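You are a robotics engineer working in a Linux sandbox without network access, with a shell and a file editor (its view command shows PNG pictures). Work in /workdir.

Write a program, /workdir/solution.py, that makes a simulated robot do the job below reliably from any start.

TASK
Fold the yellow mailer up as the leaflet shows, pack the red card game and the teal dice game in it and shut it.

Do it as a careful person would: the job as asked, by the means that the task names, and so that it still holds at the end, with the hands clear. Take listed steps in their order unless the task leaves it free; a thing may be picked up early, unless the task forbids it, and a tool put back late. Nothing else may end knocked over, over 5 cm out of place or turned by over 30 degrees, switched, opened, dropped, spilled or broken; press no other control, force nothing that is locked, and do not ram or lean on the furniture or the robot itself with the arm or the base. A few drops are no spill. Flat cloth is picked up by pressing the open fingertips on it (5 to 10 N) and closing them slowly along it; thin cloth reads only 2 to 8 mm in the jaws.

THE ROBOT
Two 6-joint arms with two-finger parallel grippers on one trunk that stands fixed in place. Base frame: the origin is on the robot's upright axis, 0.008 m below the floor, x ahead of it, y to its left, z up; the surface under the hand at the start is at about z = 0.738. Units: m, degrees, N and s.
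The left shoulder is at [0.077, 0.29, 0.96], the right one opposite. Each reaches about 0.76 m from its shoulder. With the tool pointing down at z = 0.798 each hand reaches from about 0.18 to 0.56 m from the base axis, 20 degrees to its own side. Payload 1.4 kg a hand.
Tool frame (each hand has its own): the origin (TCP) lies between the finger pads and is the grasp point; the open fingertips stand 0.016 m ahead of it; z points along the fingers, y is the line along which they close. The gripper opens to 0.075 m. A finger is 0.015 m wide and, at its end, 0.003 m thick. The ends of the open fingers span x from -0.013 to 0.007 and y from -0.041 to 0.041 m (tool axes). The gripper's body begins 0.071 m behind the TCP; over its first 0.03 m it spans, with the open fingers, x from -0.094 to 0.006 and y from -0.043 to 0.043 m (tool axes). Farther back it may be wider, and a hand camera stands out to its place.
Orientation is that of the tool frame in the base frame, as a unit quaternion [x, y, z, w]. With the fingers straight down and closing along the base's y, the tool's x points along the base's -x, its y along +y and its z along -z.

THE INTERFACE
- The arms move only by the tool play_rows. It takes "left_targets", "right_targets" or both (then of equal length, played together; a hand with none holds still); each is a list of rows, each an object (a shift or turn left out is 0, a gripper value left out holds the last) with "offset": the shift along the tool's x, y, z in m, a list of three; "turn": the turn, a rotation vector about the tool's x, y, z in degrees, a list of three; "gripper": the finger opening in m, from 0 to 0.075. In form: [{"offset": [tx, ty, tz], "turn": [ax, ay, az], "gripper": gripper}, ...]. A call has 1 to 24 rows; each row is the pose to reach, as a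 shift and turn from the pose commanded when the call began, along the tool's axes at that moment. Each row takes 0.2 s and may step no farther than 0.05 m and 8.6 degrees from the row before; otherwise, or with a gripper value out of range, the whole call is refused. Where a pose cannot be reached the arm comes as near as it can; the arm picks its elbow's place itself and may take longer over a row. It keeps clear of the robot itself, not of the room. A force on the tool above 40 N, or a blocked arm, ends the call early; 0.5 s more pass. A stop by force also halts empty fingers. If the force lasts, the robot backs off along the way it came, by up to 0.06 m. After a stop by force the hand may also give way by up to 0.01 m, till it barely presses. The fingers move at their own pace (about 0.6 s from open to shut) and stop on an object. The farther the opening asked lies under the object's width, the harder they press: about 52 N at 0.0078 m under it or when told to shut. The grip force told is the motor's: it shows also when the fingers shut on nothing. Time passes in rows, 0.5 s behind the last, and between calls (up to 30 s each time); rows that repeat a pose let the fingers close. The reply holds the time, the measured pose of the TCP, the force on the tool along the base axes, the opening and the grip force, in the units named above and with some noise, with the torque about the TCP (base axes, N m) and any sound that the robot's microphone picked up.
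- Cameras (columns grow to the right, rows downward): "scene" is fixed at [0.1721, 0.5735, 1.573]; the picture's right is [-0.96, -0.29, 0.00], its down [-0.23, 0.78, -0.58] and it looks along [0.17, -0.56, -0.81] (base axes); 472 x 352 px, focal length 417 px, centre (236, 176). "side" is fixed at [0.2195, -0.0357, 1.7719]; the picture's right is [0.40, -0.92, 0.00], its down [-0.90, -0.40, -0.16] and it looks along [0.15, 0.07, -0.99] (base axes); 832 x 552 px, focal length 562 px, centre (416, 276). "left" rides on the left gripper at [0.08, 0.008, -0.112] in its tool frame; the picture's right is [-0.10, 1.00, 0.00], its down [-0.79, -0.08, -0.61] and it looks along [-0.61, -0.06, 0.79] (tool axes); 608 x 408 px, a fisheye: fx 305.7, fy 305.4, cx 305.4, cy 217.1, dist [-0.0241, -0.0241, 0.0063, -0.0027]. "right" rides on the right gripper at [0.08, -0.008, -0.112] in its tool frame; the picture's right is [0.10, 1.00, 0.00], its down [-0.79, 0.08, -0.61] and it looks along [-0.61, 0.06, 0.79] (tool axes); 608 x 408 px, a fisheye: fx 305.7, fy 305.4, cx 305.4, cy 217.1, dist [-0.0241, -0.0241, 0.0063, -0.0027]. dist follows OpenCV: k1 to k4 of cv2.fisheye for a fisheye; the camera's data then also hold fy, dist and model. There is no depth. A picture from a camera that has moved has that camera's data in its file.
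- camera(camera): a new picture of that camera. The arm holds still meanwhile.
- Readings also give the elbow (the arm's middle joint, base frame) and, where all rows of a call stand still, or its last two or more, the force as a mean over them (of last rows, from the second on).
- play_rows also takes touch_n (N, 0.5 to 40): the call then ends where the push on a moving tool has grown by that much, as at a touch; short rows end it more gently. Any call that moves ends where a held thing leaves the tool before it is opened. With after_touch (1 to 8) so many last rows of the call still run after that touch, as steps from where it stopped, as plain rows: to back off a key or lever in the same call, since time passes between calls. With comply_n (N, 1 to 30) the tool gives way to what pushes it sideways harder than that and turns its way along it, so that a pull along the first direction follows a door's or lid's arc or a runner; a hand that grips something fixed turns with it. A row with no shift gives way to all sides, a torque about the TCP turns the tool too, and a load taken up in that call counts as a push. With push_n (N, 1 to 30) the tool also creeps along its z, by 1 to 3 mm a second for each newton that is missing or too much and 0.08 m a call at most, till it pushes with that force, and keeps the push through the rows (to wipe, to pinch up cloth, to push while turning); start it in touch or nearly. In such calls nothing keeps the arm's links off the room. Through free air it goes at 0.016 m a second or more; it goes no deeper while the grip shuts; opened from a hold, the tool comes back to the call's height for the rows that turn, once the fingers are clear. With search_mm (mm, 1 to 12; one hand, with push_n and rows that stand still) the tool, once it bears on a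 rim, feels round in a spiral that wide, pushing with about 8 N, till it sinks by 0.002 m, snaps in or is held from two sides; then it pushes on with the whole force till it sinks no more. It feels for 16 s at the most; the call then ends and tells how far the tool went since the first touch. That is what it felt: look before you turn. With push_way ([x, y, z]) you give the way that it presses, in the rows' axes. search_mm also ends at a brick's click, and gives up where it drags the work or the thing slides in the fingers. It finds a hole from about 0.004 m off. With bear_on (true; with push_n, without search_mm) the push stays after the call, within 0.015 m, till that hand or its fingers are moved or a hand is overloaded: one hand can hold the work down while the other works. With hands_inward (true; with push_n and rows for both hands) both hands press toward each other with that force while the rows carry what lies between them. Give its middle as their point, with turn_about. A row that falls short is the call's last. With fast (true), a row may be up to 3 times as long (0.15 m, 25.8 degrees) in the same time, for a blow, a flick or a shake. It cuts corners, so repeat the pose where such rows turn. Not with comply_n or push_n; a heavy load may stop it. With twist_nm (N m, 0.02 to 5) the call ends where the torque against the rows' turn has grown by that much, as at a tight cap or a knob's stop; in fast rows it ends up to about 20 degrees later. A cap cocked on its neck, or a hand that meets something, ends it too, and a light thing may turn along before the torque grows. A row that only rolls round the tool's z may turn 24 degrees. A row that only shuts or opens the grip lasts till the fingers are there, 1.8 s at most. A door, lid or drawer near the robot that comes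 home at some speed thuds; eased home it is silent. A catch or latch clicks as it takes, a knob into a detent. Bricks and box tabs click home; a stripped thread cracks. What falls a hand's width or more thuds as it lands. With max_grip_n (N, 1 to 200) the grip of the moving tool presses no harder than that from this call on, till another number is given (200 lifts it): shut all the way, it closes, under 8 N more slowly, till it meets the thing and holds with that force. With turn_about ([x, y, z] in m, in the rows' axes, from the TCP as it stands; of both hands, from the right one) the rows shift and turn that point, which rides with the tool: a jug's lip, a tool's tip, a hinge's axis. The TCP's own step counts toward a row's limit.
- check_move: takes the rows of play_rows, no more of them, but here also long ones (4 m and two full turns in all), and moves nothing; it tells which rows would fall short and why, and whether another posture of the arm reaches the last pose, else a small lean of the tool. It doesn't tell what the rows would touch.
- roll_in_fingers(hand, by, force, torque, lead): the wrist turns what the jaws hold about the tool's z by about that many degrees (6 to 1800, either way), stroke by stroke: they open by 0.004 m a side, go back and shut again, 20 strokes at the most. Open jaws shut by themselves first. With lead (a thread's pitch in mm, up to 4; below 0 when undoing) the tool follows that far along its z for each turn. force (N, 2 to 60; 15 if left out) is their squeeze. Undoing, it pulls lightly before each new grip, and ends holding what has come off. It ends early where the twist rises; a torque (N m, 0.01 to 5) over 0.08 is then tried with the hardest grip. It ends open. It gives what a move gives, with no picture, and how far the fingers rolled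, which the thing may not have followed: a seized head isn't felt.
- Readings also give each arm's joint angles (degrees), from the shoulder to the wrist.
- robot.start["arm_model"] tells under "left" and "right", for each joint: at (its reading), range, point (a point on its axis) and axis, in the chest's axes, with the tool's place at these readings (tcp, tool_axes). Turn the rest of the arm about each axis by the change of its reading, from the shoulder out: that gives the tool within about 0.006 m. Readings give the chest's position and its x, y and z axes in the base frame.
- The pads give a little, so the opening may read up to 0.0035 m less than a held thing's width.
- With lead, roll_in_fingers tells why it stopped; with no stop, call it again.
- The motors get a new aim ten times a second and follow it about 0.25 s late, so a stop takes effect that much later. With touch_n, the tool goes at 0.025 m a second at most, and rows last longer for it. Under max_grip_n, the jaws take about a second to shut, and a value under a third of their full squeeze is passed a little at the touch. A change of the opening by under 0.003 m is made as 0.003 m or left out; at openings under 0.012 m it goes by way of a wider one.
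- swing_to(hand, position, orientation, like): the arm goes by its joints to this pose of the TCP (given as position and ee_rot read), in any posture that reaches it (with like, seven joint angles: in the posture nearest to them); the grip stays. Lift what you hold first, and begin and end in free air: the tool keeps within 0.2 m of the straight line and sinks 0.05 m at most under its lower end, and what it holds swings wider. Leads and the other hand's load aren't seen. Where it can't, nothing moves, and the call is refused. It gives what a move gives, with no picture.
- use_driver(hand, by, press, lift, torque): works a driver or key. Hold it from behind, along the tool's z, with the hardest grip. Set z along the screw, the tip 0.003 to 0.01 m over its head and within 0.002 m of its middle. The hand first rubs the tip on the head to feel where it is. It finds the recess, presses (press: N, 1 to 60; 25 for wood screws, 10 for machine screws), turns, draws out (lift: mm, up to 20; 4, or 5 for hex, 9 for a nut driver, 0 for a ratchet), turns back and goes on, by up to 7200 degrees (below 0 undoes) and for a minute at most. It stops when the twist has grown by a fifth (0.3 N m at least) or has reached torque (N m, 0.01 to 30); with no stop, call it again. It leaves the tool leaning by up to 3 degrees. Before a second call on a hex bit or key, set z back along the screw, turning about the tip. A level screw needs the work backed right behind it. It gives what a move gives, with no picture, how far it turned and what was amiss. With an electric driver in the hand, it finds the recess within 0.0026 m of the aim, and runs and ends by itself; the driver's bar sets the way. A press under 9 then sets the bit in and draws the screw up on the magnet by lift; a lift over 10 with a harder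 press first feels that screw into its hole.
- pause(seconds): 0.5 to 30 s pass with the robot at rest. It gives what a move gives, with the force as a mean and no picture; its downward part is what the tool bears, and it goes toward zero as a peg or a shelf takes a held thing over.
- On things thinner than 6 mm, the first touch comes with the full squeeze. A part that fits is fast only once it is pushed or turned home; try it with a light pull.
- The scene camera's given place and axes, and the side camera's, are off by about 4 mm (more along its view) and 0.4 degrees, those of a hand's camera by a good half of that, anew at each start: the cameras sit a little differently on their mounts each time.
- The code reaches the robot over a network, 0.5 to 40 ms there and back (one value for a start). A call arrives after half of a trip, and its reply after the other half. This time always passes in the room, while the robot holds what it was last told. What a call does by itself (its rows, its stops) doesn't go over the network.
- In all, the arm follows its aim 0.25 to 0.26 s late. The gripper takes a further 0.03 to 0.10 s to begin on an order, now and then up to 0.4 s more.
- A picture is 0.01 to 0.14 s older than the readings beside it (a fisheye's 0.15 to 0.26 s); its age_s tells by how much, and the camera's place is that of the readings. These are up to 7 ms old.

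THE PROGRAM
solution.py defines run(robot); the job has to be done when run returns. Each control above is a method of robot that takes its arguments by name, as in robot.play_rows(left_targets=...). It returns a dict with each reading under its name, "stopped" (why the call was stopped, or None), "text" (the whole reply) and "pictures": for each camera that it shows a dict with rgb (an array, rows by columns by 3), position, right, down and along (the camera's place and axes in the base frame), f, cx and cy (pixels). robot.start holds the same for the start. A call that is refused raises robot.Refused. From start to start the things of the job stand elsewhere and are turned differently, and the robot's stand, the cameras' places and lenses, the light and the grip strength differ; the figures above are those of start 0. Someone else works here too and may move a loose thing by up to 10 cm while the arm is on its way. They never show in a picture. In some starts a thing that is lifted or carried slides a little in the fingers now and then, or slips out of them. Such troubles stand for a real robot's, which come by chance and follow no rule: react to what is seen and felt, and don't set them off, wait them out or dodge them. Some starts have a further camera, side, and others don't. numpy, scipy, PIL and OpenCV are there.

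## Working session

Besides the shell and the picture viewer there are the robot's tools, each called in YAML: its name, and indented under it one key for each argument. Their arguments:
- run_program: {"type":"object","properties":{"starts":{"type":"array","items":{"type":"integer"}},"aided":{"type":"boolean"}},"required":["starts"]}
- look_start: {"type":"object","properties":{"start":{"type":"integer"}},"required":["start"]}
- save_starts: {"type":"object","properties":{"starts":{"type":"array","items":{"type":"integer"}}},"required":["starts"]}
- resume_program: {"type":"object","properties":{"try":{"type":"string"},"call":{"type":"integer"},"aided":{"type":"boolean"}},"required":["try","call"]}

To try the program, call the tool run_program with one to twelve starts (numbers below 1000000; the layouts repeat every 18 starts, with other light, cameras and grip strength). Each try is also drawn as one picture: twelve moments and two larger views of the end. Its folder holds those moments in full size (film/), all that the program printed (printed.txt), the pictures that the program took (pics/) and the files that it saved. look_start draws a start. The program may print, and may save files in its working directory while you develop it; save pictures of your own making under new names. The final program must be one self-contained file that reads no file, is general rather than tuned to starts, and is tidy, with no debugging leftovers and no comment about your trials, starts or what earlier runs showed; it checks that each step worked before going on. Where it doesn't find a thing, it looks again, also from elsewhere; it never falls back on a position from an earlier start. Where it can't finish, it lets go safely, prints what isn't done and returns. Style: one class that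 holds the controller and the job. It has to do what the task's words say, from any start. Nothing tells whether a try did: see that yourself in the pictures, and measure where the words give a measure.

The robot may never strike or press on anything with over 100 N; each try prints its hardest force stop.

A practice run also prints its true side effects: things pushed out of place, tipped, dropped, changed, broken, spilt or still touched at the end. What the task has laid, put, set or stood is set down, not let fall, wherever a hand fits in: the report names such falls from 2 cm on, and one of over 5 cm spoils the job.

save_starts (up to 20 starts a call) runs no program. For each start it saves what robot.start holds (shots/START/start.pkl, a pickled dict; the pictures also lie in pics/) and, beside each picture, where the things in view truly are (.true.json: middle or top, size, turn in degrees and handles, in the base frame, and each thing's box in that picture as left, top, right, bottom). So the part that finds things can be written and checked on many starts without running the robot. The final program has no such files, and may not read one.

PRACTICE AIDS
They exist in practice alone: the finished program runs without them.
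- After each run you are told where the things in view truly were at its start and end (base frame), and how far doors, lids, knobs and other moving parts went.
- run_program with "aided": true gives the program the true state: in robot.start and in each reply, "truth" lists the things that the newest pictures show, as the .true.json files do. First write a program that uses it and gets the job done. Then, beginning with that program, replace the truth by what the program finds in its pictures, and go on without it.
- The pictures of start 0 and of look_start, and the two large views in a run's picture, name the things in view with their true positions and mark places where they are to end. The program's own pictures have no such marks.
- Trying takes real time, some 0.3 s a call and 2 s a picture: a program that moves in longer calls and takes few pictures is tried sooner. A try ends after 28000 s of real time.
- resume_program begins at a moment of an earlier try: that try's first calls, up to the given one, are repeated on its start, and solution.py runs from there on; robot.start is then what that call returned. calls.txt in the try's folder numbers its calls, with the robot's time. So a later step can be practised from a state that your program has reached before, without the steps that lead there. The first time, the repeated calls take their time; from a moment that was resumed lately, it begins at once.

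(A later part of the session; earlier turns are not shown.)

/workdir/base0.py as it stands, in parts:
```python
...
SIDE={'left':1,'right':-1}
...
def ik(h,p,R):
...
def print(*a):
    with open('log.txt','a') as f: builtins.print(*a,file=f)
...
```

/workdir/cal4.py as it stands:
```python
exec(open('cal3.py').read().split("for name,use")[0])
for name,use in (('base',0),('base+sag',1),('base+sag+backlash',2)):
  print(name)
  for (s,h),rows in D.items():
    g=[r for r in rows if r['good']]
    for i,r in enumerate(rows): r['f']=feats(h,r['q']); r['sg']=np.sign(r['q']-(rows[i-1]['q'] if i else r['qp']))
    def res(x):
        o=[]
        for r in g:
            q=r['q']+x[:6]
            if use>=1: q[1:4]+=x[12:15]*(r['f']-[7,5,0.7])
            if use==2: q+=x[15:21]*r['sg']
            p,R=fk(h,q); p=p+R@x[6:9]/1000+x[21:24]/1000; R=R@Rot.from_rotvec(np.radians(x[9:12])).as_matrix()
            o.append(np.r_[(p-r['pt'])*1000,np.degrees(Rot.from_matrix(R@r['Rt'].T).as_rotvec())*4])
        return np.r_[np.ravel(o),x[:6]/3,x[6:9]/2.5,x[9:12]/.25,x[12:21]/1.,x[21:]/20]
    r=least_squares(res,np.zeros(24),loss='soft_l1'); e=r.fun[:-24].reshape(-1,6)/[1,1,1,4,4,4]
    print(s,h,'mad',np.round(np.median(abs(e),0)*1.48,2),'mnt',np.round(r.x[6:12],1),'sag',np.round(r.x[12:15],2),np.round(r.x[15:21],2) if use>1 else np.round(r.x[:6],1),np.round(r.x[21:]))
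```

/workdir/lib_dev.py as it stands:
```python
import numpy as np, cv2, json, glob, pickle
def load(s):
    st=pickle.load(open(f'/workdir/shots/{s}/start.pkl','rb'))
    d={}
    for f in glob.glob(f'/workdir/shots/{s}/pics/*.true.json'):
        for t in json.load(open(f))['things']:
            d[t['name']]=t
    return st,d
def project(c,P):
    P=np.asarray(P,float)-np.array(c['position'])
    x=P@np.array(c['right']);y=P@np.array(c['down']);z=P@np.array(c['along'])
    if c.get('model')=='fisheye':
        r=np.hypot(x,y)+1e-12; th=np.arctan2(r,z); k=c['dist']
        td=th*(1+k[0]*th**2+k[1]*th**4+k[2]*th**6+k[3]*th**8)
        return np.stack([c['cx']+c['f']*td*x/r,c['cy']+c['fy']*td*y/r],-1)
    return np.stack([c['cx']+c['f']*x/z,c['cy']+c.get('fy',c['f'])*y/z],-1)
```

View /workdir/shots/16/pics/000_side.png

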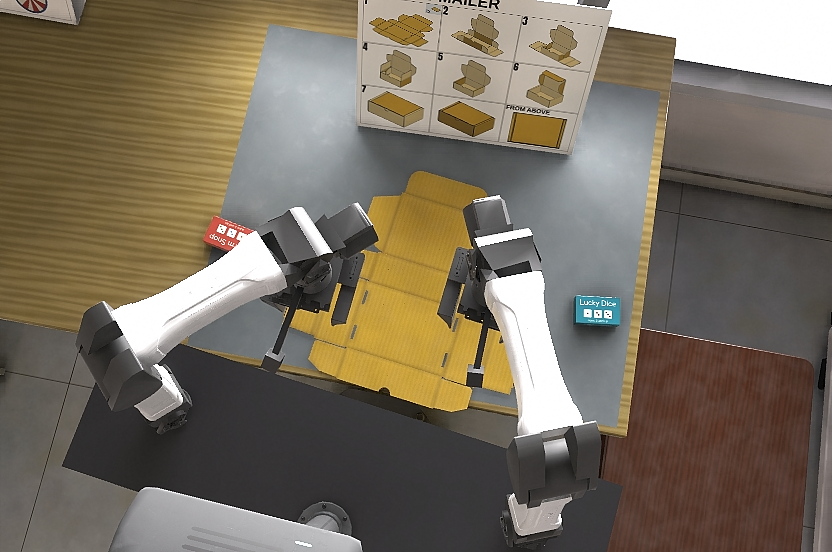

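View /workdir/v/leaf.png

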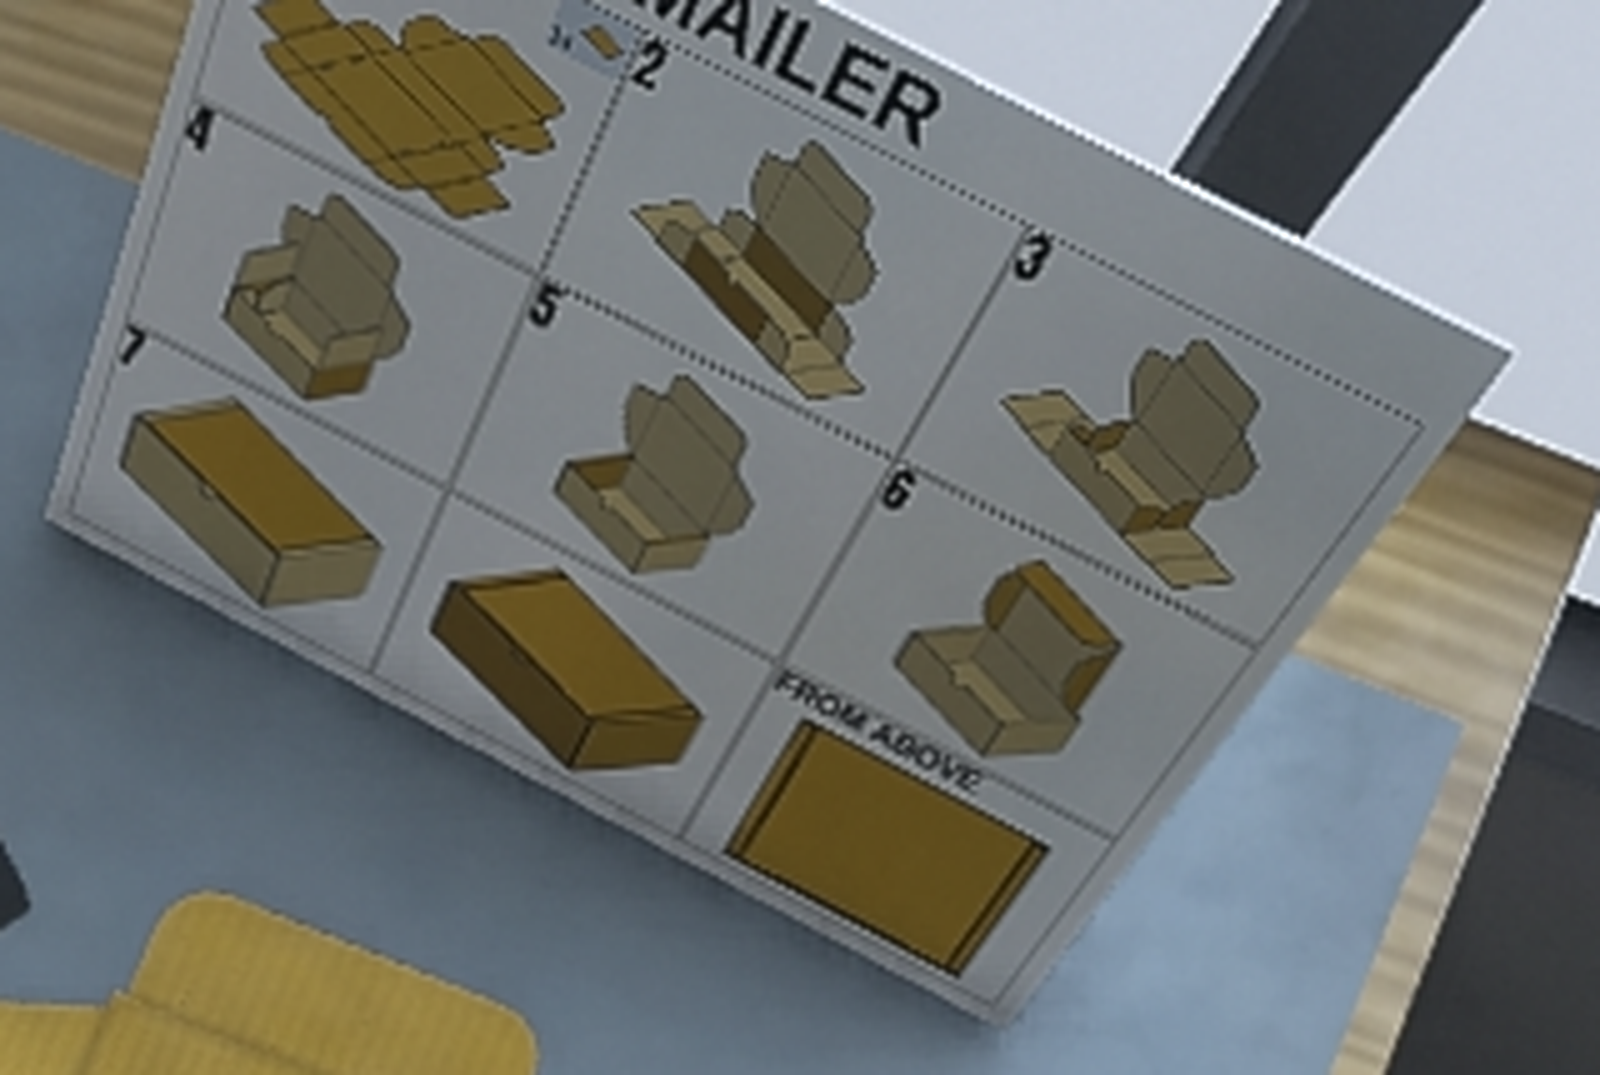

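```bash
cd /workdir && ls runs/010_start16 runs/010_start16/film runs/009_start16 runs/008_start16; cat runs/010_start16/log.txt | head -80; cat runs/008_start16/log.txt | head -60
```

```text
runs/008_start16:
calls.txt
film
film.png
log.txt
pics
printed.txt
solution.py

runs/009_start16:
calls.txt
film
film.png
log.txt
pics
printed.txt
solution.py

runs/010_start16:
calls.txt
film
film.png
log.txt
pics
printed.txt
solution.py

runs/010_start16/film:
00_19s.png
01_24s.png
02_36s.png
03_42s.png
04_48s.png
05_53s.png
06_65s.png
07_70s.png
08_75s.png
09_81s.png
10_102s.png
11_102s.png
down t 25.9 2 r [  90.  -169.5   -0. ] e [2.5 0.9 4.9] F [-0.1, 0.9, 1.2] {'RBe': 7.0}
in t 28.9 6 r [  92.  -131.7   -0.1] e [ 5.  -6.2  0.8] F [2.6, -3.0, 1.5] {'RBe': 12.6}
fold -0.1 0.035 t 37.0 19 r [  87.2 -104.8   26.7] e [ 0.3 -4.7 -8.2] F [4.0, -1.4, -3.2] {'RBe': 58.2}
   rel t 39.3 22 r [  86.5 -149.8    9. ] e [-0.5  0.4  1.2] F [-4.3, 1.1, 1.8] {'RBe': 29.0}
   pause t 41.8 25 r [  86.5 -149.8    9. ] e [-0.5  0.4  1.2] F [-3.2, 1.7, 2.0] {'RBe': 29.0}
fold -0.085 0.035 t 45.4 30 r [ 85.6 -92.7  25.4] e [-1.3 -7.5 -9.4] F [5.1, -1.5, -3.5] {'RBe': 76.6}
   rel t 47.9 33 r [  86.1 -149.7   10.7] e [-0.9  0.4  2.9] F [-3.7, 2.0, 1.9] {'RBe': 39.7}
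   pause t 50.5 36 r [  86.1 -149.7   10.7] e [-0.9  0.4  2.9] F [-3.6, 1.3, 2.4] {'RBe': 39.7}
fold -0.07 0.035 t 54.5 42 r [ 85.5 -75.8  29. ] e [-1.4 -5.6 -5.8] F [2.4, -2.4, -1.8] {'RBe': 107.9}
   rel t 57.2 46 r [  87.4 -148.8    9.2] e [0.4 1.3 1.3] F [-4.3, 1.7, 3.0] {'RBe': 57.8}
   pause t 59.7 49 r [  87.4 -148.7    9.2] e [0.4 1.4 1.3] F [-3.5, 1.3, 1.8] {'RBe': 57.8}
fold -0.055 0.03 t 63.9 55 r [ 83.2 -61.1  22.3] e [-3.6 -5.9 -7.5] F [-0.4, -2.1, -1.5] {'RBe': 137.1}
   rel t 66.8 59 r [  87.  -148.9    9.6] e [0.  1.2 1.8] F [-3.9, 2.3, 2.4] {'RBe': 73.2}
   pause t 69.3 62 r [  87.  -148.8    9.6] e [0.  1.3 1.8] F [-3.4, 1.6, 1.6] {'RBe': 73.2}
fold -0.055 0.015 t 74.2 68 r [ 88.  -58.7  19.5] e [ 1.  -3.6  4.6] F [-3.9, -2.5, 2.3] {'RBe': 143.1}
   rel t 77.3 72 r [  86.6 -148.1    9.9] e [-0.4  2.   2. ] F [-3.2, 0.9, 1.9] {'RBe': 79.8}
   pause t 79.8 75 r [  86.6 -148.1    9.9] e [-0.4  2.   2. ] F [-4.3, 1.7, 1.7] {'RBe': 79.8}
fold -0.055 0.0 t 85.2 83 r [ 88.6 -55.2   7.6] e [ 1.5 -0.3  7.5] F [-3.2, -1.2, 3.6] {'RBe': 168.5}
   rel t 88.5 87 r [  87.8 -149.     9.8] e [0.8 1.1 1.9] F [-3.8, 1.5, 1.5] {'RBe': 90.3}
   pause t 91.0 90 r [  87.8 -149.     9.8] e [0.8 1.1 1.9] F [-4.2, 2.1, 0.3] {'RBe': 90.3}
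   pause t 101.6 104 r [  87.8 -149.     9.8] e [0.8 1.1 1.9] F [-4.6, 1.0, 2.2] {'RBe': 90.3}
down t 7.1 6 r [  90.4 -165.8    0.3] e [ 3.1 -0.7  7.3] F [0.3, -0.5, 4.8] {}
push t 10.0 10 r [  87.7 -140.4    0.7] e [  0.7 -11.6   3.6] F [-4.3, -4.9, 2.5] {}
arc 20 t 12.2 14 r [  88.1 -140.4    9.3] e [  1.1 -13.   -9.9] F [5.2, 0.2, -1.7] {'RBe': 7.4}
arc 40 t 14.3 17 r [  88.  -137.6   21.8] e [  1.3 -16.3  -9. ] F [7.7, -0.6, -1.9] {'RBe': 19.5}
arc 60 t 16.5 21 r [  87.8 -135.    26.9] e [  1.4 -22.9 -12.7] F [3.4, -3.8, -1.1] {'RBe': 25.6}
rel t 18.7 24 r [  87.4 -166.    36.1] e [ 0.7  3.8 -3.7] F [4.6, 1.3, -1.8] {'RBe': 7.0}
pause t 24.2 30 r [  87.4 -166.    36.1] e [ 0.7  3.8 -3.7] F [4.3, 1.2, -1.2] {'RBe': 7.0}
rel t 26.5 33 r [  84.  -168.6    7.3] e [-3.   1.6  2.4] F [-3.7, 2.1, 1.7] {'RBe': 7.0}
fold -0.1 0.015 t 30.0 37 r [  82.9 -102.3    9.3] e [-3.8 -2.2 -5.7] F [2.6, -0.4, -2.9] {'RBe': 6.6}
   rel t 32.5 40 r [  87.3 -149.1   21.8] e [0.2 1.  1.9] F [-3.8, 1.0, 2.7] {'RBe': 6.6}
   pause t 36.0 44 r [  87.3 -149.1   21.8] e [0.2 1.  1.9] F [-3.6, 0.8, 2.2] {'RBe': 6.6}
fold -0.09 0.03 t 39.3 47 r [ 84.3 -91.5  25.9] e [-2.5 -1.5 -4.1] F [3.4, -0.9, -3.3] {'RBe': 6.6}
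   rel t 41.8 51 r [  87.7 -148.9   21.9] e [0.6 1.2 2. ] F [-4.7, 1.2, 1.6] {'RBe': 6.6}
   pause t 45.3 55 r [  87.7 -148.9   21.9] e [0.6 1.2 2. ] F [-4.7, 0.8, 1.4] {'RBe': 6.6}
fold -0.075 0.03 t 49.0 60 r [ 81.  -76.   25.6] e [-5.7 -1.  -4.4] F [1.9, 0.0, -2.3] {'RBe': 6.6}
   rel t 51.5 63 r [  87.1 -147.7   21.6] e [0.1 2.5 1.7] F [-3.4, 1.1, 1.5] {'RBe': 6.6}
   pause t 55.0 66 r [  87.1 -147.7   21.6] e [0.1 2.5 1.7] F [-4.3, 2.6, 1.3] {'RBe': 6.6}
fold -0.06 0.03 t 59.1 72 r [ 82.  -62.3  27. ] e [-4.7 -2.3 -3. ] F [-0.3, -1.3, -0.6] {'RBe': 6.6}
   rel t 62.0 75 r [  86.4 -149.9   21.7] e [-0.6  0.3  1.8] F [-3.9, 0.8, 0.6] {'RBe': 6.6}
   pause t 65.5 79 r [  86.4 -149.9   21.7] e [-0.6  0.3  1.8] F [-3.8, 0.8, 0.7] {'RBe': 6.6}
fold -0.055 0.015 t 69.6 84 r [ 85.3 -56.4  19.2] e [-1.6 -1.5  4.1] F [-4.3, -2.2, 2.4] {'RBe': 6.6}
   rel t 72.7 88 r [  87.  -148.6   19.8] e [ 0.   1.6 -0.1] F [-3.3, 1.0, 0.2] {'RBe': 6.6}
   pause t 76.3 92 r [  87.  -148.6   19.8] e [ 0.   1.6 -0.1] F [-2.5, 0.8, 0.3] {'RBe': 6.6}
fold -0.055 0.0 t 81.0 98 r [ 85.2 -55.9   4.5] e [-1.7 -0.9  4.4] F [-2.9, -1.5, 2.4] {'RBe': 6.6}
   rel t 84.2 102 r [  85.9 -148.8   20.1] e [-1.1  1.4  0.2] F [-4.4, 1.4, 1.6] {'RBe': 6.6}
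   pause t 87.8 106 r [  85.9 -148.8   20.1] e [-1.1  1.4  0.2] F [-3.4, 1.1, 1.1] {'RBe': 6.6}
   pause t 103.3 124 r [  85.9 -148.8   20.1] e [-1.1  1.4  0.2] F [-3.2, -0.4, 0.8] {'RBe': 6.6}
   pause t 118.9 141 r [  85.9 -148.8   20.1] e [-1.1  1.4  0.2] F [-4.7, 1.3, 1.0] {'RBe': 6.6}
```

```bash
cd /workdir
cat cal3.py | head -30; cat > lag.py <<'E'
from base0 import *
from builtins import print
for s in (16,13,1):
    rec=pickle.load(open(f'runs/011_start{s}/rec.pkl','rb'))
    for h in SIDE:
        Q=[];C_=[];S=[]
        for a,b in zip(rec[:-1],rec[1:]):
            q=np.delete(b['r'][h+'_joint angles'],2); p1,R1=b['cmd'][h]; p0,R0=a['cmd'][h]; p0=np.array(p0)
            qc=ik(h,p1,R1); rv=Rot.from_matrix(R0.T@R1).as_rotvec(); qp=ik(h,p0+(p1-p0)*.8,R0@Rot.from_rotvec(rv*.8).as_matrix())
            if qp is None: continue
            Q.append(q);C_.append(qc);S.append(qc-qp)
        Q=np.array(Q);E=np.array(C_)-Q;S=np.array(S)
        o=''
        for j in range(6):
            p=E[S[:,j]>1.5,j];m=E[S[:,j]<-1.5,j]
            o+=' | %+.2f(%.2f) %+.2f(%.2f)'%(np.median(p),1.48*np.median(abs(p-np.median(p))),np.median(m),1.48*np.median(abs(m-np.median(m))))
        print(s,h[0],o)
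print(rec[3]['r']['text'][:1500])
E
python lag.py 2>&1 | cut -c1-1500
```

```text
from cal1 import *
D=pickle.load(open('cal2.pkl','rb'))
rec=pickle.load(open(f'runs/011_start1/rec.pkl','rb'))
k0=set(rec[1]['r'])
for e in rec:
    for k in set(e['r'])-k0: print(k,e['r'][k])
def feats(h,q):
    p,R,pts=fk(h,q,True); d=rot(Z,-SIDE[h]*q[0])@X; hand=pts[3]+R[:,2]*0.03
    m=[(0.5*(pts[0]+pts[1]),1.2),(0.5*(pts[1]+pts[2]),0.9),(pts[2],0.4),(hand,1.1)]
    return np.array([sum(w*(c-pts[j])@d for c,w in m[j:]) for j in range(3)])*9.81
for name,use in (('off+mount',[0]),('+sag',[1]),('+sag+backlash',[2]),('+harm',[3])):
  print(name)
  for (s,h),rows in D.items():
    g=[r for r in rows if r['good']]
    for r in g: r['f']=feats(h,r['q'])
    def res(x):
        o=[]
        for r in g:
            q=r['q']+x[:6]
            if use[0]>=1: q[1:4]+=x[12:15]*(r['f']-[7,5,0.7])
            if use[0]==2: q+=x[15:21]*np.sign(r['qc']-r['qp'])
            if use[0]==3: q+=x[15:21]*np.radians(r['q']-[15,30,100,40,70,20])
            p,R=fk(h,q); p=p+R@x[6:9]/1000; R=R@Rot.from_rotvec(np.radians(x[9:12])).as_matrix()
            o.append(np.r_[(p-r['pt'])*1000,np.degrees(Rot.from_matrix(R@r['Rt'].T).as_rotvec())*4])
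        return np.r_[np.ravel(o),x[:6]/3,x[6:9]/2.5,x[9:12]/.25,x[12:]/1.]
    r=least_squares(res,np.zeros(21),loss='soft_l1'); e=r.fun[:-21].reshape(-1,6)/[1,1,1,4,4,4]
    print(s,h,'mad',np.round(np.median(abs(e),0)*1.48,2),'mount',np.round(r.x[6:12],1),'sag',np.round(r.x[12:15],2),np.round(r.x[15:],2) if use[0]>1 else np.round(r.x[:6],1))
16 l  | +0.28(0.14) -0.08(0.11) | +0.90(0.44) -0.70(0.25) | +0.48(0.19) -1.04(0.48) | +0.54(0.48) -0.46(0.31) | +0.53(0.23) -0.74(0.18) | +0.59(0.12) -0.48(0.29)
16 r  | +0.36(0.08) -0.22(0.08) | +0.76(0.28) -0.88(0.13) | +0.38(0.32) -0.51(0.47) | +0.43(0.29) -0.55(0.58) | +0.50(0.11) -0.43(0.12) | +0.54(0.25) -0.40(0.12)
13 l  | +0.30(0.07) -0.23(0.07) | +0.74(0.10) -1.13(0.03) | +0.40(0.18) -0.44(0.32) | +0.31(0.18) -0.51(0.14) | +0.35(0.17) -0.69(0.11) | +0.28(0.13) -0.52(0.12)
13 r  | +0.15(0.08) -0.31(0.10) | +0.56(0.14) -0.84(0.23) | +0.34(0.16) -0.30(0.10) | +0.26(0.45) -0.50(0.33) | +0.37(0.19) -0.47(0.19) | +0.45(0.21) -0.35(0.32)
1 l  | +0.30(0.07) -0.22(0.06) | +0.33(0.56) -1.22(0.60) | +0.68(0.65) -0.37(0.58) | +0.15(0.55) -0.36(0.56) | +0.43(0.42) -0.81(0.37) | +0.47(0.28) -0.31(0.31)
1 r  | +0.24(0.26) -6.95(10.05) | +0.53(0.46) -0.97(0.33) | +0.79(7.77) -0.54(0.58) | +0.27(0.48) -0.53(4.76) | +0.51(0.33) -0.75(0.18) | +0.56(0.19) -0.25(0.39)
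time: 9.5
left_position: [0.4389, 0.172, 0.857]
left_ee_rot: [-0.428, 0.756, -0.495, 0.026]
left_ft_force: [0.6, 1.2, 2.1]
left_mean force: [0.82, 1.85, 2.6]
left_moment: [-0.02, 0.03, -0.04]
left_width: 0.075
left_gripper_force: 0.0
left_joint angles: [-3.9, 28.2, 0.0, 132.1, -19.4, 40.9, 73.5]
left_elbow: [0.2039, 0.3101, 1.1931]
right_position: [0.4771, -0.1012, 0.8526]
right_ee_rot: [0.236, 0.91, 0.3, -0.158]
right_ft_force: [-2.3, -1.4, -2.5]
right_mean force: [-4.56, -0.64, -1.33]
right_moment: [0.06, -0.05, 0.06]
right_width: 0.075
right_gripper_force: 0.1
right_joint angles: [9.6, 58.3, 0.0, 59.9, 64.8, 50.4, 37.6]
right_elbow: [0.301, -0.2592, 1.0991]
left joints allow a turn about the tool's z of: [200.0, -40.0]
right joints allow a turn about the tool's z of: [80.0, -160.0]
chest position: [-0.0, 0.0, 0.9601]
chest axes: [[1.0, 0.0, 0.0], [0.0, 1.0, 0.0], [0.0, 0.0, 1.0]]
```

```bash
cd /workdir && timeout 500 python cal4.py 2>&1 | grep -A7 "^base+sag$" | cut -c1-250; cat cal2.py | head -30; python -c "
import pickle
r=pickle.load(open('runs/011_start16/rec.pkl','rb'))
print({k:v for k,v in r[1]['pics']['left'].items() if k!='rgb'}); print({k:v for k,v in r[0]['pics']['scene'].items() if k!='rgb'})
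from lib_dev import *
from scipy.spatial.transform import Rotation as Rot
for s in (0,1,2,3):
  st,d=load(s)
  for h in ('left','right'):
    c=st['pictures'][h];R=Rot.from_quat(st[h+'_ee_rot']).as_matrix()
    print(np.round(R.T@(np.array(c['position'])-st[h+'_position'])*1000,1),np.round(R.T@c['along'],3),np.round(R.T@c['right'],3),c['f'],c['cx'],st['chest position'],st[h+'_position'])
  print(st['pictures']['scene']['position'],st['pictures']['scene']['along'],st['pictures']['scene']['rgb'].shape,st['pictures']['scene']['f'])
"
```

```text
base+sag
16 left mad [0.78 1.32 0.68 0.19 0.16 0.24] mnt [ 5.6  3.3 -4.5  0.  -0.2 -0. ] sag [ 0.04 -0.01  1.04] [ 0.5 -0.3  0.1  3.1  2.4  3.5] [11. -2.  0.]
16 right mad [0.89 1.04 0.9  0.12 0.12 0.17] mnt [-0.2  0.5  2.4 -0.4 -0.3 -0. ] sag [ 0.05 -0.04  0.67] [-0.9 -0.7  1.5  2.6 -1.9 -1.6] [17. -0.  1.]
13 left mad [0.66 1.38 0.61 0.24 0.16 0.19] mnt [ 2.5  2.6  3.4 -0.  -0.2  0. ] sag [0.06 0.05 0.69] [ 0.1 -0.5  0.2  3.4  1.1 -2.8] [13. -5. -3.]
13 right mad [0.51 1.29 1.35 0.17 0.13 0.17] mnt [ 1.8 -1.   1.1  0.  -0.2  0. ] sag [0.06 0.01 0.72] [-1.  -0.9  1.2 -0.1 -1.9 -0.4] [3. 1. 2.]
1 left mad [0.59 1.56 0.94 0.22 0.21 0.25] mnt [ 1.9  0.1  4.4 -0.2 -0.3  0. ] sag [0.06 0.03 1.27] [-0.4  0.1 -0.1  1.4  0.5 -2.6] [ 2. -6.  3.]
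1 right mad [0.38 1.06 1.24 0.2  0.14 0.15] mnt [ 3.4  2.3 -0.2 -0.1 -0.1 -0. ] sag [0.01 0.15 0.58] [-0.5 -0.2  0.6  0.  -1.2  1.6] [1. 0. 2.]
base+sag+backlash
from cal1 import *
out=pickle.load(open('cal1.pkl','rb'))
D={}
for s in (16,13,1):
    rec=pickle.load(open(f'runs/011_start{s}/rec.pkl','rb'))
    for h in SIDE:
        rows=[]
        for i,e in enumerate(rec[1:]):
            x,a,b,m=out[s,i,h]
            r=e['r'];p=np.array(r[h+'_position']);R=Rot.from_quat(r[h+'_ee_rot']).as_matrix(); c=e['pics'][h]
            Q=Rot.from_rotvec(x[3:]).as_matrix(); pt=np.array(c['position'])+x[:3]+Q@(p-c['position'])
            q=ik(h,p,R); qc=ik(h,*e['cmd'][h]); qp=ik(h,*rec[i]['cmd'][h])
            rows.append(dict(q=q,dq=ik(h,pt,Q@R)-q,good=a>80 and m<.6,qc=qc,qp=qp,dp=pt-p,pt=pt,Rt=Q@R,F=r[h+'_ft_force'],M=r[h+'_moment']))
        D[s,h]=rows
        g=[r for r in rows if r['good']]
        print(s,h,len(g),'mean',np.round(np.mean([r['dq'] for r in g],0),2),'sd',np.round(np.std([r['dq'] for r in g],0),2),'dp',np.round(np.mean([r['dp'] for r in g],0)*1e3,1),np.round(np.std([r['dp'] for r in g],0)*1e3,1))
        print('    lag |q-qc| median',np.round(np.median([abs(r['q']-r['qc']) for r in rows],0),2),'max',np.round(np.max([(r['q']-r['qc']) for r in rows],0),2),'min',np.round(np.min([(r['q']-r['qc']) for r in rows],0),2))
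pickle.dump(D,open('cal2.pkl','wb'))
for r in D[16,'left']:
    if r['good']: print(np.round(r['q']),np.round(r['dq'],1),np.round(r['q']-r['qc'],1),np.round(r['qc']-r['qp']))
{'position': array([0.2251, 0.2326, 0.9338]), 'right': array([-0.0102,  0.6003, -0.7997]), 'down': array([0.644 , 0.6157, 0.4541]), 'along': array([ 0.765 , -0.5104, -0.3929]), 'f': 305.7, 'cx': 305.4, 'cy': 217.1, 'fy': 305.4, 'dist': array([-0.0241, -0.0241,  0.0063, -0.0027]), 'model': 'fisheye', 'age_s': 0.222}
{'position': array([ 0.2856, -0.7194,  1.4074]), 'right': array([ 0.9737, -0.2277,  0.    ]), 'down': array([-0.1525, -0.6522, -0.7426]), 'along': array([ 0.1691,  0.7231, -0.6698]), 'f': 402.9, 'cx': 236.0, 'cy': 176.0, 'age_s': 0.111}
[  78.7    6.8 -112.8] [-0.61  -0.059  0.79 ] [-0.096  0.995 -0.   ] 305.7 305.4 [-0.0, -0.0001, 0.9598] [0.3029, 0.1366, 1.002]
[  77.7   -6.5 -112.5] [-0.608  0.059  0.792] [ 0.096  0.995 -0.   ] 305.7 305.4 [-0.0, -0.0001, 0.9598] [0.2593, -0.0893, 1.0]
[0.1721 0.5735 1.573 ] [ 0.1662 -0.5578 -0.8132] (352, 472, 3) 417.3
[  78.9    6.7 -112.5] [-0.609 -0.061  0.791] [-0.097  0.995  0.001] 305.7 305.4 [-0.0, 0.0, 0.9601] [0.3068, 0.1293, 0.9998]
[  78.    -6.4 -112.4] [-0.609  0.059  0.791] [0.097 0.995 0.001] 305.7 305.4 [-0.0, 0.0, 0.9601] [0.3071, -0.1261, 0.9524]
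[0.4774 0.6072 1.6108] [-0.0086 -0.5904 -0.8071] (352, 472, 3) 343.8
[  79.1    6.7 -112.7] [-0.609 -0.06   0.791] [-0.097  0.995  0.001] 305.7 305.4 [-0.0001, 0.0, 0.9599] [0.3311, 0.5174, 0.9529]
[  77.9   -6.4 -112.4] [-0.608  0.06   0.792] [0.1   0.995 0.001] 305.7 305.4 [-0.0001, 0.0, 0.9599] [0.3234, -0.5317, 0.9533]
[ 0.446  -0.6153  1.7162] [ 0.0759  0.5515 -0.8307] (352, 472, 3) 407.8
[  79.6    6.7 -113. ] [-0.611 -0.057  0.79 ] [-0.098  0.995 -0.004] 305.7 305.4 [-0.0001, -0.0, 0.9601] [0.3244, 0.0725, 0.9458]
[  77.9   -6.5 -112.6] [-0.609  0.062  0.791] [ 0.098  0.995 -0.003] 305.7 305.4 [-0.0001, -0.0, 0.9601] [0.3573, -0.168, 0.9445]
[ 0.1848 -1.0379  1.5905] [ 0.2551  0.7312 -0.6327] (352, 472, 3) 483.6
```

```bash
cd /workdir && python -c "
import pickle,cv2,numpy as np
o=[]
for s in (16,13,1):
    r=pickle.load(open(f'runs/011_start{s}/rec.pkl','rb'))
    o.append(np.vstack([cv2.resize(r[0]['pics']['scene']['rgb'],(472,352)),cv2.resize(r[2]['pics']['left']['rgb'],(472,317)),cv2.resize(r[4]['pics']['right']['rgb'],(472,317))]))
cv2.imwrite('v/m.png',np.hstack(o)[...,::-1])"
```

```text
(no output)
```

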